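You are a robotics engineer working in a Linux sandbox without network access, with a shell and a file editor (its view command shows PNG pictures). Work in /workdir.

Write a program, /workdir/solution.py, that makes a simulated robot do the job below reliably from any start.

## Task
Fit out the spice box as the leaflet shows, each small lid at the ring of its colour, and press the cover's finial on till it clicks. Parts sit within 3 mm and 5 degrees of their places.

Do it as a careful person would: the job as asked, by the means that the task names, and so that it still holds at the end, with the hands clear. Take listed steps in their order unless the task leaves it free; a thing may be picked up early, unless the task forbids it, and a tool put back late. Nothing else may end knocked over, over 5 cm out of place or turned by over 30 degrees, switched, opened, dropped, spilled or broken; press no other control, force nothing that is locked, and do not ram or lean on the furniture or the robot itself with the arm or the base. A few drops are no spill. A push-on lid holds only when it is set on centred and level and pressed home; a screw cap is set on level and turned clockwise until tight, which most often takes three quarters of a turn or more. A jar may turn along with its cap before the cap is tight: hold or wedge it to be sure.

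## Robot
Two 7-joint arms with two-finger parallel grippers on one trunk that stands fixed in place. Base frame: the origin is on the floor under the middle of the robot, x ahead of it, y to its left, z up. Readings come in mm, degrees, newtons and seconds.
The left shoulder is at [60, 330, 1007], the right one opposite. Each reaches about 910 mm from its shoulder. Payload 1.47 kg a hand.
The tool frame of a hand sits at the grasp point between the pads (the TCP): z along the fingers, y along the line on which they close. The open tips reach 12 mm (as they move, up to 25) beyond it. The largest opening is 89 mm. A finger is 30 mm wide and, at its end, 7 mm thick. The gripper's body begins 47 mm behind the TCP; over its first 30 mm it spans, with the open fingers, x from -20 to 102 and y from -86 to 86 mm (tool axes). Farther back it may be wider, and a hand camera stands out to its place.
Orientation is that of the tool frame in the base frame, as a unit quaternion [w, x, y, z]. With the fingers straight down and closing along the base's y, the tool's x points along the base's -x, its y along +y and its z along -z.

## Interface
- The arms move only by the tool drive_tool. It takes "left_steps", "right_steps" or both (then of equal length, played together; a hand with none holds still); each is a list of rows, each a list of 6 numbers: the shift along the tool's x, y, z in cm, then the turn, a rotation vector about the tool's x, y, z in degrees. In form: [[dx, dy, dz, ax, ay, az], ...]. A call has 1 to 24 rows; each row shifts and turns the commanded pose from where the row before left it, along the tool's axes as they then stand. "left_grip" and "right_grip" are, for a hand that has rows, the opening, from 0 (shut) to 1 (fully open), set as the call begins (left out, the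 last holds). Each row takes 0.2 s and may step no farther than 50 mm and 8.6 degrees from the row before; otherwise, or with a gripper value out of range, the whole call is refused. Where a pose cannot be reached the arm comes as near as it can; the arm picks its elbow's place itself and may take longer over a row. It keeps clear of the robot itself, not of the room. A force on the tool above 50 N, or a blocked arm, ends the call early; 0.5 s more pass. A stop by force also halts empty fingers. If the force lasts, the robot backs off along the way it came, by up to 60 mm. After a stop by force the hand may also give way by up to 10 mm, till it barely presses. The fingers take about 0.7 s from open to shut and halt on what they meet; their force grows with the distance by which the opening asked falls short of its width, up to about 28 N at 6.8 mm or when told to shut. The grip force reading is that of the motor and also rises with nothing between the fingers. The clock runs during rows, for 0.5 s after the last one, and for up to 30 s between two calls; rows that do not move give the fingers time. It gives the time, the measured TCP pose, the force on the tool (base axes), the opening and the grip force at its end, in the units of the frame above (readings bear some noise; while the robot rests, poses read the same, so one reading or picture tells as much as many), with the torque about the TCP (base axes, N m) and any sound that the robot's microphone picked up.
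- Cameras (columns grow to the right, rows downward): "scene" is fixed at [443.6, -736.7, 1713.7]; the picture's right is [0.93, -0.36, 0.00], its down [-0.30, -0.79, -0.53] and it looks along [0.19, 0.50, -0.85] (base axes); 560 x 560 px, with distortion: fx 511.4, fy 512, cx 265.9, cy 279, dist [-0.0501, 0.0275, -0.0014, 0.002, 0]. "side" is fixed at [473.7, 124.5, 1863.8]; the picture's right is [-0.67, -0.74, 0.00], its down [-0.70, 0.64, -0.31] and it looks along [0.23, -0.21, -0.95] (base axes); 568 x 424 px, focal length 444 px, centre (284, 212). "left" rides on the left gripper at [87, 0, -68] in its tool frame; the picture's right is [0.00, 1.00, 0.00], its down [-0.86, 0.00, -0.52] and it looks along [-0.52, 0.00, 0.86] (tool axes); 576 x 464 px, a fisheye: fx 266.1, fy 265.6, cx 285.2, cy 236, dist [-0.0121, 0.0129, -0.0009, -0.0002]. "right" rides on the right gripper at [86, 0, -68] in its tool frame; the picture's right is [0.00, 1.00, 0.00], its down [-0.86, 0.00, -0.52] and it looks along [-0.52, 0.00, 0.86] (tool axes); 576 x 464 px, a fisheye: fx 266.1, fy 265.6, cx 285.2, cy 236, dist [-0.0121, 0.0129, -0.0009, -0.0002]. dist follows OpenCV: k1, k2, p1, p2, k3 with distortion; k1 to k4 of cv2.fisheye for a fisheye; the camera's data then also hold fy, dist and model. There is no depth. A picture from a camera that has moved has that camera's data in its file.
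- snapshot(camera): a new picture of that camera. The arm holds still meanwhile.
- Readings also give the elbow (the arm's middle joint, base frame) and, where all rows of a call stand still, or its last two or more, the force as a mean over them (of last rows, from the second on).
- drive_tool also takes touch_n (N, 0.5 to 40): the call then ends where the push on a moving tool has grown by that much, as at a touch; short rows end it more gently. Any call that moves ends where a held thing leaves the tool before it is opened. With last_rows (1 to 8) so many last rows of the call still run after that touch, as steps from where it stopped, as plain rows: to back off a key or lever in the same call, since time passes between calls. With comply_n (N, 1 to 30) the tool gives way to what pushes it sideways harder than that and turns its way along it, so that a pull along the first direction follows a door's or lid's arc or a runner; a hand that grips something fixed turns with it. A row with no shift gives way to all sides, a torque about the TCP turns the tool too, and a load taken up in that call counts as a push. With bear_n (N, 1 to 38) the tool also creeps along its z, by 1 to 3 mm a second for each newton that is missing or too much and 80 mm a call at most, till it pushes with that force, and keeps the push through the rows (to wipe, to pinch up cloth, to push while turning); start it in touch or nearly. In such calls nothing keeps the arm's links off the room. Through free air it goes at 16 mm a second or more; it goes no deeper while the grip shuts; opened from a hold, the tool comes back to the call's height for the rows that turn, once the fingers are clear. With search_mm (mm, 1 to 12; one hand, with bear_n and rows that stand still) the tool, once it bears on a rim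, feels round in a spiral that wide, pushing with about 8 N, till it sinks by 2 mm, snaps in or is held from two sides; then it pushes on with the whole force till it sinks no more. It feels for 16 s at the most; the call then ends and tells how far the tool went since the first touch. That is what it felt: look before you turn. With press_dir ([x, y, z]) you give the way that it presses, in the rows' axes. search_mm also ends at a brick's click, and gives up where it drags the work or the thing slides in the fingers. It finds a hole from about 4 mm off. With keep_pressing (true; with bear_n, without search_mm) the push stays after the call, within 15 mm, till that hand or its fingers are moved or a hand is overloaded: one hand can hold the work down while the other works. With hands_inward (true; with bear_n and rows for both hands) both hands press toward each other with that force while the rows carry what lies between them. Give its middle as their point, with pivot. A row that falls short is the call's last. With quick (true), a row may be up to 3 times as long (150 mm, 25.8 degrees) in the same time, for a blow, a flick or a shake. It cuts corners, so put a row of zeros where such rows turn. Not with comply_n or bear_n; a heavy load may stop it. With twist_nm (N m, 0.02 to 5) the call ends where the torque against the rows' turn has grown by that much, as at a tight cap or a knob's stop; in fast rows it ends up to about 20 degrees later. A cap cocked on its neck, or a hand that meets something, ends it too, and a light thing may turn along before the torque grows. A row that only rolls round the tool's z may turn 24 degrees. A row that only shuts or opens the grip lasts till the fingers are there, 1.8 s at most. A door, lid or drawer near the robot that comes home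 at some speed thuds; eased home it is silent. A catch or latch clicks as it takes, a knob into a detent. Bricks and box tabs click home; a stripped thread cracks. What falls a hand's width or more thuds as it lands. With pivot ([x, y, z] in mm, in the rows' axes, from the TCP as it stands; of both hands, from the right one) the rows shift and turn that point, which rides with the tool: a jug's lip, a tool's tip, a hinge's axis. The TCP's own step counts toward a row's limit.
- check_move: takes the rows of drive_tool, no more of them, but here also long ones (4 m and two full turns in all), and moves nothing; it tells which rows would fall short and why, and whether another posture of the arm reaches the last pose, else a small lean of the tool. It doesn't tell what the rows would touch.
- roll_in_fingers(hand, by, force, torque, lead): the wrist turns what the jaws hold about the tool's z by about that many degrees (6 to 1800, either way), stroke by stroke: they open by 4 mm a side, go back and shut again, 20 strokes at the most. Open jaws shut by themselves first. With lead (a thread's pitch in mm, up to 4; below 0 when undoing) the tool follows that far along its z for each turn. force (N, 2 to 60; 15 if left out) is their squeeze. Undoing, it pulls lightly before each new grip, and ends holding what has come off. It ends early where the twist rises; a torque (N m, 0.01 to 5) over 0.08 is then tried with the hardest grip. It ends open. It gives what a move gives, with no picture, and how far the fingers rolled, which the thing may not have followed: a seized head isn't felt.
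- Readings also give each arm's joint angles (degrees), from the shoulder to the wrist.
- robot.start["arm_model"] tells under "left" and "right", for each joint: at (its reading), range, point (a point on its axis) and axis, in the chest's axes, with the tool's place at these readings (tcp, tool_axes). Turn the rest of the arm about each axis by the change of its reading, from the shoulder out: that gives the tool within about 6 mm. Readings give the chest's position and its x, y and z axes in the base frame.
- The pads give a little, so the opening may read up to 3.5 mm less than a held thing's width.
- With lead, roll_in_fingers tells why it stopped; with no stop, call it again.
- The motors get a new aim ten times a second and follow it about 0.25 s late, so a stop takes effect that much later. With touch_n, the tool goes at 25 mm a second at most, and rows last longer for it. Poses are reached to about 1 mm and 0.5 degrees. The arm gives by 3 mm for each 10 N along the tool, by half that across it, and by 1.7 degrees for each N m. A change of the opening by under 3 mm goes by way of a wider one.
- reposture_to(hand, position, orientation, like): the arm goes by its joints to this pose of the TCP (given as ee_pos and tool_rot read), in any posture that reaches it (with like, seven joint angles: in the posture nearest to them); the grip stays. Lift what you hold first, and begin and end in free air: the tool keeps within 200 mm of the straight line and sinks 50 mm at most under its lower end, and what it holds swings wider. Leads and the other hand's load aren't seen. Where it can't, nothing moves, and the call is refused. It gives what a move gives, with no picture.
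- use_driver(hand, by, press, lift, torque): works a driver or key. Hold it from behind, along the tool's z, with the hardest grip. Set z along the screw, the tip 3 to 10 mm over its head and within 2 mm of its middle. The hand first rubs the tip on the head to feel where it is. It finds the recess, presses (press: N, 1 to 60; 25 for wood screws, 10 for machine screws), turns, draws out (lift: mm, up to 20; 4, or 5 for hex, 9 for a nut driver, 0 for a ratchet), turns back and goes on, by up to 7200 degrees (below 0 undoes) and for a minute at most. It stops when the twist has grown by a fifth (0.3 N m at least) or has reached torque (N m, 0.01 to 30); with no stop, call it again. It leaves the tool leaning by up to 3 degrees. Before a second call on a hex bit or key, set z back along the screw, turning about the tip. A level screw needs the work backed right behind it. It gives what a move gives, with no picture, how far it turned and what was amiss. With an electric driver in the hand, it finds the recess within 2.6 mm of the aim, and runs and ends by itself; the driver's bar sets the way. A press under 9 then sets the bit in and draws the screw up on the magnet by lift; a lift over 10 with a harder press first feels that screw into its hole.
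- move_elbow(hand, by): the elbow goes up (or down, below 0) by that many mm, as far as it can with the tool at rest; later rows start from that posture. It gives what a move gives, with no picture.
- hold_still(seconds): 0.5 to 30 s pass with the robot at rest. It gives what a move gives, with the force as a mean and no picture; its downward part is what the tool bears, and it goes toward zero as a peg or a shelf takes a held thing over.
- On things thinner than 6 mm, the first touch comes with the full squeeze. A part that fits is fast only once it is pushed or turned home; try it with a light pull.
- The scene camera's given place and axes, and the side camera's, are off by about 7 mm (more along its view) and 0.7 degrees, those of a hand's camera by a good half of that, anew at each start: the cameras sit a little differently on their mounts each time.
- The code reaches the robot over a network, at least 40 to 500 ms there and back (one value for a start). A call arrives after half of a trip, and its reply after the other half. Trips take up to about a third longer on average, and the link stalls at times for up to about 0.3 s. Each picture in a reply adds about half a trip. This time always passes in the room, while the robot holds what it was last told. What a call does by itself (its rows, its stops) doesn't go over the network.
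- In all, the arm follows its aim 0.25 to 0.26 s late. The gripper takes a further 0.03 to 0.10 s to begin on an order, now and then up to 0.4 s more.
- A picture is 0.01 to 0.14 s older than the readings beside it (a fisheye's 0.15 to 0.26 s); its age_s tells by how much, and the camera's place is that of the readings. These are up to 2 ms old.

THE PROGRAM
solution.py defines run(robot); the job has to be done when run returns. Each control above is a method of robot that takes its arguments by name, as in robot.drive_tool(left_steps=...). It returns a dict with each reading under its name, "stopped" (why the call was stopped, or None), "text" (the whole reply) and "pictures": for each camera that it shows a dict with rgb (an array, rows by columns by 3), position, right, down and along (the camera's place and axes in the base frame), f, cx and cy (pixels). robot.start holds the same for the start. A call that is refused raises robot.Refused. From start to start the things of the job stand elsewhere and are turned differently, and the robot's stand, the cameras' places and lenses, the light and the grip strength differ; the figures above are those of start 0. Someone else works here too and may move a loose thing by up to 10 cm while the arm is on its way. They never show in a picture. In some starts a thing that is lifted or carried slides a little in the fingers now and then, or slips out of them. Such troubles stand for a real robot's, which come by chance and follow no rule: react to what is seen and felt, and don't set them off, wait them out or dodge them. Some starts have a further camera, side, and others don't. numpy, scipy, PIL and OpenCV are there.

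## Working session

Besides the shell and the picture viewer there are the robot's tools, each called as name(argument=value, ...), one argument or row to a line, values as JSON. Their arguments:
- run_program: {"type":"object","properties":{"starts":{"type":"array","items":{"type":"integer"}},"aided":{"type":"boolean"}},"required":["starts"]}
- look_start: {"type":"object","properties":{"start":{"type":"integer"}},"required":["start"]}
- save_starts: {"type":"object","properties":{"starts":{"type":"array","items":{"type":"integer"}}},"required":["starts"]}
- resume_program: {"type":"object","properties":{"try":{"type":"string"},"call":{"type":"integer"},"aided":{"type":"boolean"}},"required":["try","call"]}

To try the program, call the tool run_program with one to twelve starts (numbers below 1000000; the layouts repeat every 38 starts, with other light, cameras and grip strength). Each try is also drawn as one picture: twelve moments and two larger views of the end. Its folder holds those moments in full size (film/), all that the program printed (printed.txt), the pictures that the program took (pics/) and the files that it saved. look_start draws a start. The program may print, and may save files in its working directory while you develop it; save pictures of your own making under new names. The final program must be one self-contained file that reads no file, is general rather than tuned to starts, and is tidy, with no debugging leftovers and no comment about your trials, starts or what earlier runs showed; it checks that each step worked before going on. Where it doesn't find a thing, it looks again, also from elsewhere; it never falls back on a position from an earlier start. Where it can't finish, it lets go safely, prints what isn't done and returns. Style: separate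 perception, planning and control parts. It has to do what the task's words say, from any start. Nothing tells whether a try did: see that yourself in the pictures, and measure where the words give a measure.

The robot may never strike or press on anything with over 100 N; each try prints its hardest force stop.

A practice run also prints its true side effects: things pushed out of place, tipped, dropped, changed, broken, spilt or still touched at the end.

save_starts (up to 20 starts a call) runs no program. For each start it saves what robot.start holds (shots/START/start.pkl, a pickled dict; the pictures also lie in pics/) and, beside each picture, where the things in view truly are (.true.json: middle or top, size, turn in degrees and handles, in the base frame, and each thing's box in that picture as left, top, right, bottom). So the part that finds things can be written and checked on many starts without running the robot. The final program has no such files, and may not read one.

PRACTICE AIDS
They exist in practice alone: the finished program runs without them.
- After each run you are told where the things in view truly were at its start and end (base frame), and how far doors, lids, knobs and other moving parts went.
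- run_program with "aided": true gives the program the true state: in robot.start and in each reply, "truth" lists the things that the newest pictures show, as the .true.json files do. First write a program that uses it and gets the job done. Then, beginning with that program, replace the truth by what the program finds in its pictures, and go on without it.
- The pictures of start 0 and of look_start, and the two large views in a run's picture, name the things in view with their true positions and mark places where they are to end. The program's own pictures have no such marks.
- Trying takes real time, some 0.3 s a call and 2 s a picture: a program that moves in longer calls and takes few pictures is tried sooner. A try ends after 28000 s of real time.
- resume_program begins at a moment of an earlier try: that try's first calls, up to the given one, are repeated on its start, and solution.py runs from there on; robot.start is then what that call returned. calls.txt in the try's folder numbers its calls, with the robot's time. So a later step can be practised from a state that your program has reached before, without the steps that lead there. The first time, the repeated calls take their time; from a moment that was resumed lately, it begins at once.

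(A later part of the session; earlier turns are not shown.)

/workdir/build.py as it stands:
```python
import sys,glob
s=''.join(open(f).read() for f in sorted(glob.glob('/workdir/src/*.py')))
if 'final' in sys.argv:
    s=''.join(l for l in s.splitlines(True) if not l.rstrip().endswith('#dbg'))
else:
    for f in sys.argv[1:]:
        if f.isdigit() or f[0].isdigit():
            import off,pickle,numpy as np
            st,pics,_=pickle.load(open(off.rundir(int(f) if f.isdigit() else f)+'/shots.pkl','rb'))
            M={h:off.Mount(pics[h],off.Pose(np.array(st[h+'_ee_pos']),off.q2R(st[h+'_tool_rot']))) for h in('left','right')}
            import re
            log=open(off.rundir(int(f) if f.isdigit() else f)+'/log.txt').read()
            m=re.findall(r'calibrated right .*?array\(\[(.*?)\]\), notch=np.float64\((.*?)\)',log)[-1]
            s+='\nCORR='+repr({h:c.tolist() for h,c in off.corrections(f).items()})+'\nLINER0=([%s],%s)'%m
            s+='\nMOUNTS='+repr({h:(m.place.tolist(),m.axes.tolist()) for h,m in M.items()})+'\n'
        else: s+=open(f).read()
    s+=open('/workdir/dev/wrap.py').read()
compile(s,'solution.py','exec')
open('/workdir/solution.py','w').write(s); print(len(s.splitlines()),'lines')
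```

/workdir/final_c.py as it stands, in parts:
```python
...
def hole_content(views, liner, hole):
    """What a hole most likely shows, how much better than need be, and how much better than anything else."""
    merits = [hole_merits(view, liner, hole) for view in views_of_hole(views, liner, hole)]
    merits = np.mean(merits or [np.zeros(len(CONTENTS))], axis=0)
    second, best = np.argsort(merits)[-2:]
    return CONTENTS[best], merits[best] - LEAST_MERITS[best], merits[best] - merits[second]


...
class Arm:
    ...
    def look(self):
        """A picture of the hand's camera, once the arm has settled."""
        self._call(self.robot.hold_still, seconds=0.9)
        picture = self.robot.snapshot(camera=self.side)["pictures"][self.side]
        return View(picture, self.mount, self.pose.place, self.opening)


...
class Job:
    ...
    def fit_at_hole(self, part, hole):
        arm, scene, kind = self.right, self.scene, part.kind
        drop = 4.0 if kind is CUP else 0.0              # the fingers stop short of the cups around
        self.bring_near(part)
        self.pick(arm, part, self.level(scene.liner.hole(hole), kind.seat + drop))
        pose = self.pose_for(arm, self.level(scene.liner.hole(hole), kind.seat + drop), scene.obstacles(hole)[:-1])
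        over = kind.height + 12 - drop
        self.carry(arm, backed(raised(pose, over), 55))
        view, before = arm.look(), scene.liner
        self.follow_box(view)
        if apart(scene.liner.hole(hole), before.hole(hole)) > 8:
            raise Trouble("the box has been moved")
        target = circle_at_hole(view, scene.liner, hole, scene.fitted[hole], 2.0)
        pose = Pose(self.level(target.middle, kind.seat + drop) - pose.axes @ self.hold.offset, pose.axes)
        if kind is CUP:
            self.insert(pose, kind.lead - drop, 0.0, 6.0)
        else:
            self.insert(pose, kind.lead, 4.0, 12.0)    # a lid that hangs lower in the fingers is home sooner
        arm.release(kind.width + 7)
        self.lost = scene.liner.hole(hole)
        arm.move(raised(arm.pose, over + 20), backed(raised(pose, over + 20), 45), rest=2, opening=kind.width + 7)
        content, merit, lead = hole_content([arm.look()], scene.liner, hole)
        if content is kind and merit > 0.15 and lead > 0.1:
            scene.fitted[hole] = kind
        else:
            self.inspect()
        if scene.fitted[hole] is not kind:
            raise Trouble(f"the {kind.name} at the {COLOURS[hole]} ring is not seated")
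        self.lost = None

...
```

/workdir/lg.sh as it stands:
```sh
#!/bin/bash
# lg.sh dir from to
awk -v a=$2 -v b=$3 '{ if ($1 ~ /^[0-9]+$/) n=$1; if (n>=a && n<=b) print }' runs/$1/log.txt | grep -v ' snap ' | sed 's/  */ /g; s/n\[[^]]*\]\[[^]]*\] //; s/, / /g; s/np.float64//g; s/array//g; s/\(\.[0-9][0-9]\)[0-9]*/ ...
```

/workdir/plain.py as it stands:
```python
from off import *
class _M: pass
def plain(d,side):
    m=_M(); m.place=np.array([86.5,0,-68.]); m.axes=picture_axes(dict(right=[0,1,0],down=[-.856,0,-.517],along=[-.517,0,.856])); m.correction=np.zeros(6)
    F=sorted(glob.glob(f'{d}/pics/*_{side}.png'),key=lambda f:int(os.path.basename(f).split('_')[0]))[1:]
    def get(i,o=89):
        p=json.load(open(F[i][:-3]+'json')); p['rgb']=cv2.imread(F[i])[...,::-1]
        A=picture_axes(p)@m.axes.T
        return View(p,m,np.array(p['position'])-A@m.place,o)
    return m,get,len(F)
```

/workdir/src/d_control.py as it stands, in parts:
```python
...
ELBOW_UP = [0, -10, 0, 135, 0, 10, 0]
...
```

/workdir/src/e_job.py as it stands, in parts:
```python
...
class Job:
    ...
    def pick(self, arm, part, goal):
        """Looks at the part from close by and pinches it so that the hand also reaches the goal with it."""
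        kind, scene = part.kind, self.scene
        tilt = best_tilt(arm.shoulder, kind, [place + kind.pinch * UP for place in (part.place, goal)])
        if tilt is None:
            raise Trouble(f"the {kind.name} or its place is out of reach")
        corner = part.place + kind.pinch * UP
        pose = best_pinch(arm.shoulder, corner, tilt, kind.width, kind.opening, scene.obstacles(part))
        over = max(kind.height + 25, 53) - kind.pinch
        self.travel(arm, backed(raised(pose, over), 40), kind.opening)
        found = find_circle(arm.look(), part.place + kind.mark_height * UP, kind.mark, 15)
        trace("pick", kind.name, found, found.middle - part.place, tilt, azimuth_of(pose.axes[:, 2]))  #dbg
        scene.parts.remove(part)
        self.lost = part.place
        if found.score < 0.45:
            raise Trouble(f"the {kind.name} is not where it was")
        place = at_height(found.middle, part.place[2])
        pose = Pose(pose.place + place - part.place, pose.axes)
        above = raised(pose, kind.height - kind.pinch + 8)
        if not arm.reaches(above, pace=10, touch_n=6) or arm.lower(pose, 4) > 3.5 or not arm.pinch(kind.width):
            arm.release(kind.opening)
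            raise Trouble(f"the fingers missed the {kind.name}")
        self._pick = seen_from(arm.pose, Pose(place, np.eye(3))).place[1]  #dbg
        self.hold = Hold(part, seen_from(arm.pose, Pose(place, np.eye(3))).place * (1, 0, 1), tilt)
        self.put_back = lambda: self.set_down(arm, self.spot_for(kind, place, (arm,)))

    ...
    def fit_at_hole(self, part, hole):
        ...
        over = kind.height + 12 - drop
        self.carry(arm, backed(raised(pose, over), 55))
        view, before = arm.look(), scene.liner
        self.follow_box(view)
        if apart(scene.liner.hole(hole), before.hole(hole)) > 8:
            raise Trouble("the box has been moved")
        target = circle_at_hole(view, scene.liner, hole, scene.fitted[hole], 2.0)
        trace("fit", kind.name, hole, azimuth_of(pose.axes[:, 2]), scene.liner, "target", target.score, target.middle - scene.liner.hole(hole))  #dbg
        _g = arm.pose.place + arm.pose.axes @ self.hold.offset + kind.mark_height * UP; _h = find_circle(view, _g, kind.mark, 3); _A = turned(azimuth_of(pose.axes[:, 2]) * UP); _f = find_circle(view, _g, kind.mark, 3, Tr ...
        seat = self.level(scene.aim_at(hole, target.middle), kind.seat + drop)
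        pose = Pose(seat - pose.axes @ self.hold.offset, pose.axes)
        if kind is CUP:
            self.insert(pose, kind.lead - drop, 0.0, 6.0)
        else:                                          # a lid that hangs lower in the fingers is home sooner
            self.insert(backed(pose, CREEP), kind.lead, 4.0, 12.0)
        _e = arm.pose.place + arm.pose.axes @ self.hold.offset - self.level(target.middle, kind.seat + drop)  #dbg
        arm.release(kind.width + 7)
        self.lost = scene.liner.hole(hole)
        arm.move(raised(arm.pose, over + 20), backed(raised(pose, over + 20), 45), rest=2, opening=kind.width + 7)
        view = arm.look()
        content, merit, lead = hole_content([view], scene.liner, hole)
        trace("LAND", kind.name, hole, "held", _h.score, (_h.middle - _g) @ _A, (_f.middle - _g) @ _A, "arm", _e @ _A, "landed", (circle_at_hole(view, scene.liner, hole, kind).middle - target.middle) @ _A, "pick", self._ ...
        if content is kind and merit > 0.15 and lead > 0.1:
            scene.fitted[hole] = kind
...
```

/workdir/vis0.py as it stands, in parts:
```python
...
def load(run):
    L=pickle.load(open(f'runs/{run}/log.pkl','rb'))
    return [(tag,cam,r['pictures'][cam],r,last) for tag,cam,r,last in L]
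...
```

```bash
cd /workdir && python3 acc.py 044; python3 meas.py 044; grep -h "# gap" runs/044_start*/log.txt | awk '$3>6{n++} END{print n, NR}'; grep -h "TROUBLE" -B9 runs/044_start221/log.txt | cut -c1-220; echo; grep -h "TROUBLE" -B6 runs/044_start216/log.txt | cut -c1-220;  echo; grep -h "TROUBLE.*\(not where\|go home\)" -B6 runs/044_start222/log.txt | cut -c1-220
```

```text
liner-box 6 [-0.17  0.17] [0.69 0.37]
turn 6 [0.33 0.33] [0.47 0.47]
cup-hole 42 [ 0.4  -0.14] [0.63 0.55]
lid-cup 36 [0.19 0.31] [0.52 0.52]
cup-nom 42 [ 0.26 -0.02] [0.71 0.64]
lid-nom 42 [0.42 0.23] [0.77 0.6 ]
lid-hole 42 [0.61 0.11] [0.73 0.63]
[1.5, 1.6, 2.6, 1.4, 1.3, 2.1]
214 [ 1.   -0.03] [ 0.96 -0.17] 0.78 -0.3 lids mean [ 0.29 -0.12] max 1.4
216 [ 0.78 -0.45] [ 0.58 -0.65] 0.72 0.08 lids mean [0.04 0.96] max 1.4
219 [1.03 0.13] [1.  0.1] 0.81 -0.03 lids mean [ 1.12 -0.33] max 2.1
221 [ 1.59 -0.28] [ 1.29 -0.09] 0.8 0.46 lids mean [0.05 0.27] max 1.4
222 [ 0.56 -0.29] [ 0.54 -0.26] 0.79 -0.09 lids mean [0.35 0.27] max 1.0
225 [-0.23 -0.83] [-0.53 -0.96] 0.84 1.01 lids mean [0.45 0.6 ] max 1.6
per hole
[[-0.82 -0.8  -0.58 -0.09  0.01 -0.22 -0.27 -0.47]
 [ 0.95  0.51  0.44  0.36  0.4   0.75  0.65  0.48]]
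[[1.04 0.79 0.6  0.81 1.12 0.71 0.89 0.67]
 [0.81 0.89 0.4  0.79 0.79 0.83 0.97 0.7 ]]
8 122
340 511.6 r 6 {'touch_n': 6} [570.0, -486.2, 803.6] n[ 0.9 -2.4 -0.4][-0.2  0.2  0.2] F [-0.3, -0.4, -0.1] o 39.1 0.0 [-57  34  53 136  54 -32 -60]  
341 513.4 r 6 {'touch_n': 4} [568.2, -483.0, 783.0] n[-0.7 -1.5  1.1][-0.2  0.2  0.2] F [0.5, 0.3, 0.3] o 39.1 0.2 [-57  39  53 137  49 -36 -58]  
342 514.7 r 1 {'grip': 0.0} [568.2, -482.8, 782.8] n[-0.7 -1.3  0.9][-0.2  0.2  0.2] F [0.2, -0.4, 0.1] o 14.6 28.1 [-57  39  53 137  49 -36 -58]  
343 519.7 r 22  [751.4, -134.5, 855.8] n[0.9 1.  0.1][ 0.   0.  -0.1] F [-0.1, 0.1, -0.6] o 14.6 27.9 [  -4   66   59   57  105  -47 -142]  
344 521.3 r 5  [683.1, -152.9, 923.7] n[-0.1  1.8 -1. ][-0.   0.1 -0.1] F [0.2, 0.7, -1.2] o 14.6 27.7 [ -17   47   62   85  109  -44 -130]  
346 523.1 r 6  [750.6, -138.4, 859.0] n[ 1.6 -1.   3.1][-0.1 -0.2  0. ] F [-0.8, -0.2, 0.0] o 14.6 28.0 [  -5   66   59   58  105  -47 -143]  
348 snap right
   # fit lid 0 15.73 Liner(middle=array([ 744.25, -147.62,  759.68]), notch=np.float64(-1.3989400360969457), score=0.5173519849777222) target 0.82 [ 0.24 -0.19 20.  ]
349 525.9 r 7  [769.8, -129.6, 856.5] n[-29.1  -9.1  32.9][-0.3 -0.2  0.3] F [-0.5, -0.8, -0.8] o 14.6 27.8 [   6   76   65   29  106  -54 -160]  {'right hand out of reac': 'row 2 (row 2: the arm is stretched; short by 1
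   # TROUBLE fit_next the right arm can't get to [ 800. -121.  827.]  525.9

286 466.3 r 16 {'grip': 0.74} [597.3, 282.6, 829.8] n[-1.8  1.5  4. ][ 0.2 -0.2 -0.1] F [0.7, -0.1, 0.0] o 65.8 0.0 [ 28  64  29  66 -68  14  44]  
287 468.1 r 6 {'grip': 0.74} [552.1, 229.9, 939.6] n[-1.4  1.2  0.6][ 0.2 -0.2 -0.1] F [0.0, -0.3, 0.3] o 65.8 0.1 [ 18  40  34  91 -64  14  46]  
288 469.9 r 0  [552.1, 228.6, 942.9] n[-0.1 -0.2  0.3][-0.1 -0.  -0. ] F [-0.5, -0.1, 0.1] o 65.8 0.1 [ 43  33   5  97 -15   4  12]  
289 472.0 r 7  [598.0, 280.8, 828.5] n[-0.5 -1.   0.2][-0.2 -0.1 -0.1] F [-1.1, -0.3, -0.4] o 65.8 0.0 [ 45  58   3  73 -15   2  12]  
291 snap right
   # pick cup Circle(middle=array([622.99, 331.02, 776.64]), score=0.08082474023103714) [-6.01 15.02 36.  ] 46 48.63
   # TROUBLE fit_next the cup is not where it was  473.5

298 523.7 r 9 {'grip': 1.0} [578.9, -69.2, 829.9] n[-0.9 -1.   0.7][0.4 0.3 0.2] F [0.0, -0.3, -0.1] o 88.5 0.1 [ 54  29 -36 133 -36 -28  40]  
300 snap right
   # strays cup (np.float64(0.27), array([719., -16., 775.]), 75, 2) (np.float64(0.22), array([713., -15., 766.]), 78, -3) (np.float64(0.19), array([694., -19., 771.]), 120, 179) (np.float64(0.19), array([691., -10., 763
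301 531.1 r 9 {'grip': 0.74} [667.7, -24.8, 828.4] n[-0.5 -1.4  0.6][ 0.5  0.4 -0.1] F [0.9, -0.8, 0.3] o 66.1 0.0 [ 14  36   8 106 -49   0  42]  
303 snap right
   # pick cup Circle(middle=array([706.95, -19.87, 775.98]), score=0.051370855420827866) [  1.95 -14.87  36.  ] 38 26.73
   # TROUBLE fit_next the cup is not where it was  532.8
--
679 1154.5 r 3  [811.1, -144.8, 859.3] n[-0.1 -0.1 -0.3][-0.1  0.   0. ] F [-0.4, 0.2, -3.3] o 24.3 24.0 [19 47 -6 83 12 12 -8]  
680 1156.1 r 5 {'touch_n': 5} [811.6, -145.1, 847.3] n[0. 0. 0.][0. 0. 0.] F [-0.6, 0.3, -1.9] o 24.3 23.8 [18 48 -5 83 12 11 -8] row 5 (right hand): the force on the tool changed by as much as was asked;  
   # gap 3.69 [0.36 0.76 3.69]
681 1157.5 r 3  [811.3, -147.3, 858.8] n[ 0.1 -0.2 -0.8][-0.   0.   0.1] F [-0.5, -0.3, -2.9] o 24.3 23.5 [18 47 -5 83 12 12 -8]  
682 1159.2 r 5 {'touch_n': 5} [812.1, -146.6, 847.2] n[0. 0. 0.][0. 0. 0.] F [-1.8, -0.5, -1.2] o 24.3 23.8 [18 48 -5 83 12 11 -8] row 5 (right hand): the force on the tool changed by as much as was asked;  
   # gap 3.59 [ 0.86 -0.74  3.59]
   # TROUBLE seat_cover the cover does not go home  1159.2
```

```bash
cd /workdir && python3 - <<'E'
import pickle,numpy as np
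for run,p0,rng in (('044_start216',(628,318),(200,345)),('044_start222',(705,-5),(270,345))):
    shots=pickle.load(open(f'runs/{run}/shots.pkl','rb'))[2]
    print(run)
    for x in shots:
        T=x[5][0]
        if not T or not rng[0]<x[0]<rng[1]: continue
        T=T['things'] if isinstance(T,dict) and 'things' in T else T
        if isinstance(T,dict): T=[t for v in T.values() for t in (v['things'] if isinstance(v,dict) else v)]
        print(x[0],[(t['centre'],t['tilt']) for t in T if t['name']=='spice cup' and np.hypot(t['centre'][0]-p0[0],t['centre'][1]-p0[1])<110])
E
sed -n '/^344 /,/^372 /p' runs/044_start221/log.txt | cut -c1-170 | head -30; grep -n "^345\|^ *345" runs/044_start221/calls.txt | cut -c1-400
```

```text
044_start216
204 [([628.0, 318.0, 758.0], 0), ([722.0, 292.0, 758.0], 0)]
213 [([628.0, 318.0, 758.0], 0), ([722.0, 292.0, 758.0], 0)]
216 [([628.0, 318.0, 758.0], 0), ([722.0, 292.0, 758.0], 0)]
219 [([628.0, 318.0, 758.0], 0), ([722.0, 292.0, 758.0], 0)]
222 [([628.0, 318.0, 758.0], 0), ([722.0, 292.0, 758.0], 0)]
225 [([628.0, 318.0, 758.0], 0), ([722.0, 292.0, 758.0], 0)]
228 [([628.0, 318.0, 758.0], 0), ([722.0, 292.0, 758.0], 0)]
231 [([628.0, 318.0, 758.0], 0), ([722.0, 292.0, 758.0], 0)]
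237 [([628.0, 318.0, 758.0], 0), ([722.0, 292.0, 758.0], 0)]
248 [([628.0, 318.0, 758.0], 0), ([722.0, 292.0, 758.0], 0)]
255 [([628.0, 318.0, 758.0], 0), ([722.0, 292.0, 758.0], 0)]
265 [([628.0, 318.0, 758.0], 0), ([678.0, 246.0, 758.0], 0)]
275 [([628.0, 318.0, 758.0], 0)]
285 [([628.0, 318.0, 758.0], 0)]
291 [([564.0, 271.0, 758.0], 0)]
296 [([564.0, 271.0, 758.0], 0)]
299 [([564.0, 271.0, 758.0], 0)]
302 [([564.0, 271.0, 758.0], 0)]
305 [([564.0, 271.0, 758.0], 0)]
308 [([564.0, 271.0, 758.0], 0)]
311 [([564.0, 271.0, 758.0], 0)]
314 [([564.0, 271.0, 758.0], 0)]
317 [([564.0, 271.0, 758.0], 0)]
320 [([564.0, 271.0, 758.0], 0)]
323 [([564.0, 271.0, 758.0], 0)]
326 [([564.0, 271.0, 758.0], 0)]
330 [([564.0, 271.0, 758.0], 0)]
333 [([564.0, 271.0, 758.0], 0)]
336 [([564.0, 271.0, 758.0], 0)]
339 [([564.0, 271.0, 758.0], 0)]
343 [([564.0, 271.0, 758.0], 0)]
044_start222
273 [([768.0, -95.0, 762.0], 0), ([705.0, -4.0, 758.0], 0)]
276 [([768.0, -95.0, 762.0], 0), ([705.0, -4.0, 758.0], 0)]
279 [([768.0, -95.0, 762.0], 0), ([705.0, -4.0, 758.0], 0)]
282 [([768.0, -95.0, 762.0], 0), ([705.0, -4.0, 758.0], 0)]
285 [([768.0, -95.0, 762.0], 0), ([705.0, -4.0, 758.0], 0)]
288 [([768.0, -95.0, 762.0], 0), ([705.0, -4.0, 758.0], 0)]
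291 [([768.0, -95.0, 762.0], 0), ([651.0, -67.0, 758.0], 0)]
294 [([768.0, -95.0, 762.0], 0), ([651.0, -67.0, 758.0], 0)]
297 [([768.0, -95.0, 762.0], 0), ([651.0, -67.0, 758.0], 0)]
300 [([768.0, -95.0, 762.0], 0), ([651.0, -67.0, 758.0], 0)]
303 [([768.0, -95.0, 762.0], 0), ([651.0, -67.0, 758.0], 0)]
308 [([768.0, -95.0, 762.0], 0), ([651.0, -67.0, 758.0], 0)]
311 [([768.0, -95.0, 762.0], 0), ([651.0, -67.0, 758.0], 0)]
314 [([768.0, -95.0, 762.0], 0), ([651.0, -67.0, 758.0], 0)]
317 [([768.0, -95.0, 762.0], 0), ([651.0, -67.0, 758.0], 0)]
320 [([768.0, -95.0, 762.0], 0), ([651.0, -67.0, 758.0], 0)]
323 [([768.0, -95.0, 762.0], 0), ([651.0, -67.0, 758.0], 0)]
326 [([768.0, -95.0, 762.0], 0), ([651.0, -67.0, 758.0], 0)]
329 [([768.0, -95.0, 762.0], 0), ([651.0, -67.0, 758.0], 0)]
332 [([768.0, -95.0, 762.0], 0), ([651.0, -67.0, 758.0], 0)]
335 [([768.0, -95.0, 762.0], 0), ([651.0, -67.0, 758.0], 0)]
338 [([768.0, -95.0, 762.0], 0), ([651.0, -67.0, 758.0], 0)]
341 [([768.0, -95.0, 762.0], 0), ([651.0, -67.0, 758.0], 0)]
344 521.3 r 5  [683.1, -152.9, 923.7] n[-0.1  1.8 -1. ][-0.   0.1 -0.1] F [0.2, 0.7, -1.2] o 14.6 27.7 [ -17   47   62   85  109  -44 -130]  
346 523.1 r 6  [750.6, -138.4, 859.0] n[ 1.6 -1.   3.1][-0.1 -0.2  0. ] F [-0.8, -0.2, 0.0] o 14.6 28.0 [  -5   66   59   58  105  -47 -143]  
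348 snap right
   # fit lid 0 15.73 Liner(middle=array([ 744.25, -147.62,  759.68]), notch=np.float64(-1.3989400360969457), score=0.5173519849777222) target 0.82 [ 0.24 -0.19 20.  ]
349 525.9 r 7  [769.8, -129.6, 856.5] n[-29.1  -9.1  32.9][-0.3 -0.2  0.3] F [-0.5, -0.8, -0.8] o 14.6 27.8 [   6   76   65   29  106  -54 -160]  {'right hand out of reac
   # TROUBLE fit_next the right arm can't get to [ 800. -121.  827.]  525.9
350 526.7 l 1  [427.0, 520.3, 1020.1] n[-2.9  0.4  0.1][ 0.  -0.2 -0.1] F [-0.6, -0.3, -0.7] o 88.8 0.1 [-15 -36 -14 154  -7  26  -4]  
351 531.9 r 22  [581.8, -500.1, 794.5] n[0. 0. 0.][0. 0. 0.] F [-0.1, -0.2, -0.1] o 0.0 20.0 [-54  35  48 133  52 -30 -59]  
352 532.7 l 1  [427.0, 520.3, 1020.1] n[0. 0. 0.][0. 0. 0.] F [-0.5, 0.8, 0.4] o 88.8 0.1 [-15 -36 -14 154  -7  26  -4] row 1 (right hand): the held thing left the tool; 
353 534.5 r 4  [583.7, -500.4, 897.1] n[ 1.9 -0.3 -2.5][0. 0. 0.] F [-0.2, -0.7, -0.4] o 0.0 20.7 [  8   9 -19 136  51  -3 -44]  
354 535.5 r 2  [583.2, -501.1, 899.5] n[ 1.4 -1.  -2.7][0. 0. 0.] F [-0.2, 0.3, 0.3] o 0.0 20.1 [ 10   8 -21 136  49  -3 -42]  
355 538.0 r 10 {'grip': 1.0} [692.6, -162.6, 879.0] n[-0.4 -1.7  2.2][ 0.   0.1 -0.2] F [0.3, -0.2, 0.0] o 88.6 0.1 [ 35  27 -18 113  35   8 -27]  
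357 snap right
358 540.9 r 3 {'grip': 1.0} [705.1, -159.0, 864.4] n[-0.  -1.1  2.5][0.1 0.3 0.1] F [-0.1, -0.6, 0.4] o 88.6 0.0 [ 32  30 -16 110  36   7 -29]  
360 snap right
361 544.1 r 5 {'grip': 1.0} [695.5, -256.1, 860.9] n[ 0.6 -0.8  0.6][ 0.  -0.1  0.3] F [0.1, 0.1, 0.2] o 88.6 0.2 [ 17  26  -5 118  43  -2 -37]  
363 snap right
364 547.6 r 7 {'grip': 1.0} [648.6, -78.6, 863.0] n[-0.   0.2  0.8][ 0.  -0.  -0.2] F [0.4, 0.7, 0.3] o 88.6 0.2 [ 34  26  -7 118  37  -2 -31]  
366 snap right
367 550.7 r 5 {'grip': 1.0} [611.2, -185.6, 861.8] n[ 1.  -0.3  2.1][-0.  -0.1  0.2] F [-0.2, -0.4, -0.5] o 88.6 0.1 [ -8  20  30 138  28 -22 -30]  
369 snap right
   # hole 0 4 [0.07 0.98 0.23]
   # hole 1 4 [0.17 1.04 0.1 ]
   # hole 2 4 [ 0.35  0.98 -0.07]
   # hole 3 4 [0.23 1.01 0.15]
   # hole 4 4 [ 0.21  0.95 -0.41]
   # hole 5 4 [ 0.18  0.9  -0.46]
   # hole 6 4 [0.18 0.96 0.51]
   # hole 7 4 [0.43 0.9  0.32]
   # rises [] []
345:345 523.1 s drive_tool
```

```bash
cd /workdir && sed -n 342,346p runs/044_start221/calls.txt; for d in runs/04[234]_start* runs/03[0-9]_start*; do [ -f $d/log.txt ] && python3 - $d <<'E'
import sys,re
L=[l for l in open(sys.argv[1]+'/log.txt') if re.match(r'\d+ ',l)]
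n=[int(l.split()[0]) for l in L]
ref=[a+1 for a,b,l in zip(n,n[1:],L[1:]) if b-a>1+('snap' in l)]
print(sys.argv[1][5:],sum(bool(re.match(r'\d+ \S+ [lr] 0  \[',l)) for l in L),ref,end=' | ')
E
done; cat > dev/elbow.py <<'E'

def run(robot):
    r=robot.start
    def tryit(**k):
        global R
        try:
            x=robot.reposture_to(hand="right",position=r["right_ee_pos"],orientation=r["right_tool_rot"],**k); print("ok",k,x["right_joint angles"]); return True
        except robot.Refused as e: print("refused",k,e)
    print(r["right_joint angles"])
    if tryit(like=ELBOW_UP): return
    x=robot.move_elbow(hand="right",by=150); print(x["right_joint angles"],r["right_elbow"],x["right_elbow"],x["right_ee_pos"],x["stopped"])
    if tryit(like=ELBOW_UP): return
    j=np.array(x["right_joint angles"])
    tryit(like=((j+ELBOW_UP)/2).tolist())
    tryit(like=ELBOW_UP)
E
python3 build.py dev/elbow.py
```

```text
342 514.7 s drive_tool
343 519.7 s drive_tool
344 521.3 s drive_tool
345 523.1 s drive_tool
346 524.5 s hold_still
042_start216 6 [] | 042_start219 4 [] | 042_start221 16 [] | 042_start225 6 [] | 043_start216 7 [293] | 043_start219 4 [] | 043_start221 4 [277] | 043_start225 5 [] | 044_start214 5 [] | 044_start216 11 [272] | 044_start219 6 [372] | 044_start221 5 [345] | 044_start222 5 [] | 044_start225 5 [] | 030_start14 11 [1118] | 030_start15 5 [] | 030_start16 5 [] | 030_start17 7 [] | 030_start18 4 [] | 030_start19 5 [] | 030_start20 4 [] | 030_start21 7 [] | 031_start14 9 [] | 032_start21 3 [] | 032_start22 6 [] | 032_start23 7 [] | 032_start24 4 [] | 032_start25 3 [] | 032_start26 7 [] | 032_start27 8 [] | 032_start29 4 [] | 032_start30 4 [] | 032_start31 4 [] | 033_start32 22 [166] | 033_start33 13 [413] | 033_start34 13 [] | 033_start35 22 [253] | 034_start0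 3 [] | 034_start12 12 [] | 034_start2 10 [] | 034_start32 4 [] | 034_start36 5 [] | 034_start37 8 [] | 034_start5 10 [] | 034_start9 5 [] | 035_start1 16 [] | 035_start10 5 [303] | 035_start12 3 [] | 035_start13 14 [] | 035_start28 14 [127, 882] | 035_start3 10 [] | 035_start4 6 [] | 035_start6 11 [] | 035_start8 8 [] | 038_start10 5 [] | 038_start18 4 [] | 038_start21 7 [] | 038_start211 4 [] | 038_start28 6 [] | 038_start30 7 [] | 039_start20 3 [] | 039_start211 3 [] | 039_start36 2 [] | 039_start9 3 [] | 2064 lines
```

resume_program(
  try="044_start221",
  call=344,
  aided=true,
)

```text
start 221: the program ran to its end; ended at 523 s after 5 calls; force stops 0; side effects: sb lid red is still touched; picture: runs/045_start221/film.png
truly, at the start (base frame, mm): spice box middle [744.0, -148.0, 755.0], turned -92.0 degrees; wooden liner middle [863.0, 131.0, 748.0], turned -69.0 degrees; spice cup middle [664.0, 327.0, 758.0], turned -112.0 degrees; white cup lid middle [670.0, -366.0, 753.0], turned -91.0 degrees; spice cup middle [601.0, 232.0, 758.0], turned -90.0 degrees; red cup lid middle [573.0, -485.0, 753.0], turned -89.0 degrees; spice cup middle [595.0, 114.0, 758.0], turned -102.0 degrees; orange cup lid middle [680.0, -566.0, 753.0], turned -97.0 degrees; spice cup middle [565.0, 2.0, 758.0], turned -94.0 degrees; yellow cup lid middle [575.0, -306.0, 753.0], turned -93.0 degrees; spice cup middle [681.0, 226.0, 758.0], turned -85.0 degrees; green cup lid middle [690.0, -497.0, 753.0], turned -79.0 degrees; spice cup middle [667.0, 147.0, 758.0], turned -90.0 degrees; blue cup lid middle [594.0, -600.0, 753.0], turned -66.0 degrees; spice cup middle [685.0, 67.0, 758.0], turned -82.0 degrees; purple cup lid middle [606.0, -420.0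, 753.0], turned -90.0 degrees
truly, at the end (base frame, mm): spice box middle [744.0, -148.0, 755.0], turned -92.0 degrees; wooden liner middle [744.0, -148.0, 752.0], turned -91.0 degrees; spice cup middle [677.0, -146.0, 762.0], turned -166.0 degrees; white cup lid middle [670.0, -366.0, 753.0], turned -91.0 degrees; spice cup middle [702.0, -200.0, 762.0], turned -125.0 degrees; red cup lid middle [688.0, -151.0, 894.0], turned -57.0 degrees; spice cup middle [744.0, -148.0, 762.0], turned -127.0 degrees; orange cup lid middle [680.0, -566.0, 753.0], turned -97.0 degrees; spice cup middle [761.0, -82.0, 762.0], turned -116.0 degrees; yellow cup lid middle [575.0, -306.0, 753.0], turned -93.0 degrees; spice cup middle [703.0, -93.0, 762.0], turned -105.0 degrees; green cup lid middle [690.0, -497.0, 753.0], turned -79.0 degrees; spice cup middle [758.0, -214.0, 762.0], turned -117.0 degrees; blue cup lid middle [594.0, -600.0, 753.0], turned -66.0 degrees; spice cup middle [805.0, -178.0, 762.0], turned -73.0 degrees; purple cup lid middle [606.0, -420.0, 753.0], turned -90.0 degrees
[-17.4, 46.6, 61.9, 85.3, 108.9, -44.1, -130.5]
refused {'like': [0, -10, 0, 135, 0, 10, 0]} it found no way there; nothing moved
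[-3.5, 37.2, 35.6, 81.1, 136.9, -33.9, -147.0] [291.5, -353.5, 1188.6] [273.0, -314.3, 1215.2] [683.1, -152.8, 924.1] None
refused {'like': [0, -10, 0, 135, 0, 10, 0]} it found no way there; nothing moved
refused {'like': [-1.75, 13.600000000000001, 17.8, 108.05, 68.45, -11.95, -73.5]} it found no way there; nothing moved
refused {'like': [0, -10, 0, 135, 0, 10, 0]} it found no way there; nothing moved
real 3 cpu 1 clock 522.6 calls 5
```

```bash
cd /workdir && cat > dev/elbow.py <<'E'

def run(robot):
    r=robot.start
    def tryit(d,**k):
        try:
            x=robot.reposture_to(hand="right",position=(np.array(r["right_ee_pos"])+d).tolist(),orientation=r["right_tool_rot"],**k); print("ok",d,x["right_joint angles"]); return True
        except robot.Refused as e: print("refused",d,e)
    for d in ((0,0,40),(-50,0,0),(-50,0,50),(0,0,100),(-100,0,100),(-150,-100,100)):
        if tryit(d,like=ELBOW_UP): return
E
python3 build.py dev/elbow.py; for x in "043_start216 293" "043_start221 277" "044_start216 272" "044_start219 372" "035_start10 303" "035_start28 127" "033_start33 413"; do set -- $x; echo $1; ./lg.sh $1 $(($2-2)) $(($2+4)) | grep -v '#' | cut -c1-130; done
```

```text
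2058 lines
043_start216
291 468.1 r 1 [641.9 -156.3 845.3] F [-1.2 -0.6 -0.9] o 45.1 27.3 [ 12 24 1 114 -125 7 129] 
292 469.9 r 6 [575.2 -178.2 933.9] F [0.6 -0.4 -0.7] o 45.1 27.6 [ 16 2 -6 133 -98 3 100] 
294 472.1 r 7 [642.2 -154.2 846.3] F [0.1 0.5 -0.3] o 45.1 28.0 [ 14 24 -2 113 -124 6 129] 
297 476.1 r 7 [698.7 -149.5 815.5] F [0.0 0.1 -1.2] o 45.1 27.4 [ 13 36 -1 100 -119 4 124] 
043_start221
275 422.6 r 3 [745.8 -201.7 842.9] F [-0.4 0.4 -0.3] o 45.3 26.9 [-136 -44 143 99 106 22 -92] 
276 424.4 r 6 [676.0 -213.9 931.6] F [0.2 0.8 -0.5] o 45.3 27.0 [-126 -21 138 117 90 15 -86] 
278 426.4 r 7 [748.5 -204.9 841.9] F [0.1 0.5 -0.7] o 45.3 26.9 [-137 -44 143 98 105 23 -92] 
281 430.1 r 7 [797.8 -181.6 815.2] F [0.0 0.4 0.4] o 45.3 27.0 [-141 -56 144 84 101 23 -83] 
044_start216
270 443.4 r 1 [670.2 -215.3 847.7] F [0.3 0.5 -1.0] o 46.0 27.7 [ 0 28 2 107 -118 -6 111] 
271 445.3 r 6 [601.5 -225.5 935.7] F [-0.5 0.9 -0.5] o 46.0 27.1 [ 49 15 -51 116 -125 -20 125] 
273 447.4 r 7 [671.0 -216.1 847.9] F [0.2 -0.2 -1.2] o 46.0 27.9 [ -5 28 8 108 -115 -4 106] 
276 451.5 r 7 [722.2 -203.6 818.5] F [0.0 0.0 0.7] o 46.0 27.6 [ 14 39 -14 101 -80 -12 79] 
044_start219
370 581.6 r 2 [668.9 -215.2 843.2] F [-0.1 0.2 0.5] o 45.7 27.8 [ -2 29 5 108 -114 -4 106] 
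371 583.8 r 8 [600.3 -228.7 933.3] F [-0.5 0.7 -0.1] o 45.7 28.1 [ 47 14 -49 117 -124 -19 123] 
373 585.9 r 7 [669.9 -214.1 843.2] F [0.4 -1.0 -1.3] o 45.7 27.7 [ -5 29 9 108 -116 -3 107] 
376 589.7 r 7 [723.6 -204.6 815.3] F [-0.2 0.6 0.2] o 45.7 28.3 [ 16 40 -17 102 -74 -14 74] 
035_start10
301 522.9 r 1 [649.9 -219.3 843.1] F [0.4 0.4 -1.1] o 46.0 23.8 [ 42 34 -47 121 -66 -27 73] 
302 525.1 r 8 [579.1 -234.1 935.8] F [1.3 0.0 -0.9] o 46.0 23.6 [ 59 11 -62 122 -122 -19 120] 
304 527.4 r 7 [651.9 -218.4 845.6] F [-0.1 0.6 0.0] o 46.0 23.8 [ 39 31 -42 122 -62 -24 68] 
307 531.6 r 7 [703.1 -207.1 817.7] F [-0.9 -0.6 -1.0] o 46.0 23.3 [ 29 40 -33 108 -68 -22 75] 
035_start28
125 228.6 r 14 [782.6 -133.1 840.4] F [0.0 -0.5 -0.1] o 45.7 26.2 [ 175 -82 -94 49 76 -55 -145] {'right hand out of reac': 'row 11
126 231.1 r 6 [718.3 -153.4 922.9] F [0.3 -0.4 -0.6] o 45.7 26.0 [ 158 -74 -88 80 75 -65 -130] 
128 232.7 r 8 [783.3 -144.3 870.8] F [-0.3 -0.2 -0.3] o 45.7 25.6 [ 175 -80 -93 46 78 -58 -148] {'right hand out of reac': 'row 4 
129 233.5 l 1 [432.9 523.3 1022.2] F [-0.4 0.9 0.2] o 88.8 0.0 [-17 -34 -12 153 -3 27 -6] 
130 236.8 r 13 [615.6 -112.9 803.9] F [0.6 -0.4 -0.2] o 45.7 25.6 [ 150 -82 -96 115 54 -66 -105] 
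131 238.4 r 5 {'touch_n': 3} [615.4 -109.9 790.4] F [-0.2 0.0 0.1] o 45.7 25.7 [ 151 -84 -96 114 53 -66 -105] row 5 (right hand): 
033_start33
411 776.5 r 8 [634.8 -52.6 857.0] F [0.4 -0.5 0.6] o 46.4 22.9 [ 12 59 52 73 -85 100 -175] {'right hand out of reac': 'row 1 (row 
412 778.4 r 6 [570.8 -83.9 946.6] F [0.2 -0.5 -0.8] o 46.4 22.5 [ 0 42 61 91 -76 102 -173] 
414 779.7 r 15 [574.5 -81.9 941.7] F [-0.2 0.1 -0.4] o 46.4 22.7 [ -5 55 76 90 -88 114 -175] {'right hand out of reac': 'row 1 (ro
415 780.6 l 1 [431.2 517.9 1020.1] F [-0.3 0.3 -0.5] o 88.9 0.0 [ 2 -39 -30 152 -29 30 13] 
416 786.2 r 24 {'touch_n': 3} [576.1 -80.8 824.6] F [-0.7 0.0 -0.8] o 46.4 23.1 [ -2 64 68 93 -94 108 -167] 
417 789.2 r 18 {'touch_n': 3} [576.9 -79.8 779.4] F [-0.1 0.0 0.7] o 46.4 22.4 [ -1 68 65 92 -96 105 -165] row 11 (right hand): th
```

resume_program(
  try="044_start221",
  call=344,
  aided=true,
)

```text
start 221: the program ran to its end; ended at 522 s after 6 calls; force stops 0; side effects: sb lid red is still touched; picture: runs/046_start221/film.png
truly, at the start (base frame, mm): spice box middle [744.0, -148.0, 755.0], turned -92.0 degrees; wooden liner middle [863.0, 131.0, 748.0], turned -69.0 degrees; spice cup middle [664.0, 327.0, 758.0], turned -112.0 degrees; white cup lid middle [670.0, -366.0, 753.0], turned -91.0 degrees; spice cup middle [601.0, 232.0, 758.0], turned -90.0 degrees; red cup lid middle [573.0, -485.0, 753.0], turned -89.0 degrees; spice cup middle [595.0, 114.0, 758.0], turned -102.0 degrees; orange cup lid middle [680.0, -566.0, 753.0], turned -97.0 degrees; spice cup middle [565.0, 2.0, 758.0], turned -94.0 degrees; yellow cup lid middle [575.0, -306.0, 753.0], turned -93.0 degrees; spice cup middle [681.0, 226.0, 758.0], turned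 -85.0 degrees; green cup lid middle [690.0, -497.0, 753.0], turned -79.0 degrees; spice cup middle [667.0, 147.0, 758.0], turned -90.0 degrees; blue cup lid middle [594.0, -600.0, 753.0], turned -66.0 degrees; spice cup middle [685.0, 67.0, 758.0], turned -82.0 degrees; purple cup lid middle [606.0, -420.0, 753.0], turned -90.0 degrees
truly, at the end (base frame, mm): spice box middle [744.0, -148.0, 755.0], turned -92.0 degrees; wooden liner middle [744.0, -148.0, 752.0], turned -91.0 degrees; spice cup middle [677.0, -146.0, 762.0], turned -166.0 degrees; white cup lid middle [670.0, -366.0, 753.0], turned -91.0 degrees; spice cup middle [702.0, -200.0, 762.0], turned -125.0 degrees; red cup lid middle [688.0, -151.0, 894.0], turned -57.0 degrees; spice cup middle [744.0, -148.0, 762.0], turned -127.0 degrees; orange cup lid middle [680.0, -566.0, 753.0], turned -97.0 degrees; spice cup middle [761.0, -82.0, 762.0], turned -116.0 degrees; yellow cup lid middle [575.0, -306.0, 753.0], turned -93.0 degrees; spice cup middle [703.0, -93.0, 762.0], turned -105.0 degrees; green cup lid middle [690.0, -497.0, 753.0], turned -79.0 degrees; spice cup middle [758.0, -214.0, 762.0], turned -117.0 degrees; blue cup lid middle [594.0, -600.0, 753.0], turned -66.0 degrees; spice cup middle [805.0, -178.0, 762.0], turned -73.0 degrees; purple cup lid middle [606.0, -420.0, 753.0], turned -90.0 degrees
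refused (0, 0, 40) it found no way there; nothing moved
refused (-50, 0, 0) it found no way there; nothing moved
refused (-50, 0, 50) it found no way there; nothing moved
refused (0, 0, 100) it found no way there; nothing moved
refused (-100, 0, 100) it found no way there; nothing moved
refused (-150, -100, 100) it found no way there; nothing moved
real 3 cpu 1 clock 521.3 calls 6
```

```bash
cd /workdir && python3 build.py final && awk 'length>120' solution.py; grep -n "trace\|dbg\|_pick\b" solution.py; python3 -m pyflakes solution.py 2>&1 | head; grep -n "def fit_at_hole" -A36 solution.py; cp solution.py final_d.py
```

```text
1956 lines
python3.13: No module named pyflakes
1639:    def fit_at_hole(self, part, hole):
1640-        arm, scene, kind = self.right, self.scene, part.kind
1641-        drop = 4.0 if kind is CUP else 0.0              # the fingers stop short of the cups around
1642-        self.bring_near(part)
1643-        self.pick(arm, part, self.level(scene.liner.hole(hole), kind.seat + drop))
1644-        pose = self.pose_for(arm, self.level(scene.liner.hole(hole), kind.seat + drop), scene.obstacles(hole)[:-1])
1645-        over = kind.height + 12 - drop
1646-        self.carry(arm, backed(raised(pose, over), 55))
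1647-        view, before = arm.look(), scene.liner
1648-        self.follow_box(view)
1649-        if apart(scene.liner.hole(hole), before.hole(hole)) > 8:
1650-            raise Trouble("the box has been moved")
1651-        target = circle_at_hole(view, scene.liner, hole, scene.fitted[hole], 2.0)
1652-        seat = self.level(scene.aim_at(hole, target.middle), kind.seat + drop)
1653-        pose = Pose(seat - pose.axes @ self.hold.offset, pose.axes)
1654-        if kind is CUP:
1655-            self.insert(pose, kind.lead - drop, 0.0, 6.0)
1656-        else:                                          # a lid that hangs lower in the fingers is home sooner
1657-            self.insert(backed(pose, CREEP), kind.lead, 4.0, 12.0)
1658-        arm.release(kind.width + 7)
1659-        self.lost = scene.liner.hole(hole)
1660-        arm.move(raised(arm.pose, over + 20), backed(raised(pose, over + 20), 45), rest=2, opening=kind.width + 7)
1661-        view = arm.look()
1662-        content, merit, lead = hole_content([view], scene.liner, hole)
1663-        if content is kind and merit > 0.15 and lead > 0.1:
1664-            scene.fitted[hole] = kind
1665-        else:
1666-            self.inspect()
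1667-        if scene.fitted[hole] is not kind:
1668-            raise Trouble(f"the {kind.name} at the {COLOURS[hole]} ring is not seated")
1669-        self.lost = None
1670-
1671-    # ---- trying again
1672-
1673-    def make_safe(self, trouble):
1674-        """Puts down what a hand still holds and lifts the hands clear."""
1675-        self.stocked = None
```

```bash
cd /workdir && python3 - <<'E'
import re
p='src/e_job.py'; L=open(p).read().splitlines(True)
L=[l for l in L if not (l.rstrip().endswith('#dbg') and ('"LAND"' in l or '_g = arm' in l or '_e = arm' in l or 'self._pick =' in l))]
s=''.join(L).replace("""        view = arm.look()
        content, merit, lead = hole_content([view], scene.liner, hole)""","""        content, merit, lead = hole_content([arm.look()], scene.liner, hole)""")
open(p,'w').write(s)
E
python3 build.py final && awk 'length>120' solution.py; diff solution.py final_c.py; cp solution.py final_d.py
```

```text
1955 lines
32c32
< KEY_WIDTH, KEY_HEIGHT = 15.0, 20.0
---
> KEY_BASE, KEY_APEX, KEY_WIDTH, KEY_HEIGHT = 98.3, 91.0, 15.0, 20.0
528,529c528,531
<     """The direction of the brass key, by where it hides the wall of the box with its rim here; or None."""
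<     aside, height = np.meshgrid(np.linspace(-0.4, 0.4, 13) * KEY_WIDTH, np.linspace(0.4, 0.9, 8) * KEY_HEIGHT)
---
>     """The direction of the brass key inside the box whose rim's middle is given, or None."""
>     depth, across, height = np.meshgrid(np.linspace(0.05, 0.85, 5), np.linspace(-1, 1, 9), (0.5, 0.75, 1.0))
>     outward = (KEY_BASE + depth * (KEY_APEX - KEY_BASE)).ravel()
>     aside = (across * (1 - depth) * KEY_WIDTH / 2).ravel()
531,532c533,534
<     points = (box + BOX_RIM[0] * heading(angles)[:, None] + heading(angles + 90)[:, None] * aside.reshape(-1, 1)
<               + UP * (height.reshape(-1, 1) - BOX_HEIGHT))
---
>     points = (box + heading(angles)[:, None] * outward[:, None] + heading(angles + 90)[:, None] * aside[:, None]
>               + UP * (height.ravel() * KEY_HEIGHT - BOX_HEIGHT)[:, None])
1086d1087
<         self.seat = None                               # the liner as it would lie in the box without play
1096,1101d1096
<     def aim_at(self, hole, seen):
<         """The place seen, drawn a little toward the hole's place in the box, so that the parts' play doesn't add up."""
<         way = at_height(self.seat.hole(hole) - seen, 0)
<         length = np.linalg.norm(way)
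<         return seen + unit(way) * min(length, 0.6) if length < 5 else seen
< 
1337d1331
< CREEP = 0.6                                            # how far the leaning hand goes outward as it bears down
1652,1653c1646
<         seat = self.level(scene.aim_at(hole, target.middle), kind.seat + drop)
<         pose = Pose(seat - pose.axes @ self.hold.offset, pose.axes)
---
>         pose = Pose(self.level(target.middle, kind.seat + drop) - pose.axes @ self.hold.offset, pose.axes)
1656,1657c1649,1650
<         else:                                          # a lid that hangs lower in the fingers is home sooner
<             self.insert(backed(pose, CREEP), kind.lead, 4.0, 12.0)
---
>         else:
>             self.insert(pose, kind.lead, 4.0, 12.0)    # a lid that hangs lower in the fingers is home sooner
1738d1730
<                 scene.seat = Liner(seat.place, key, 1.0)
```

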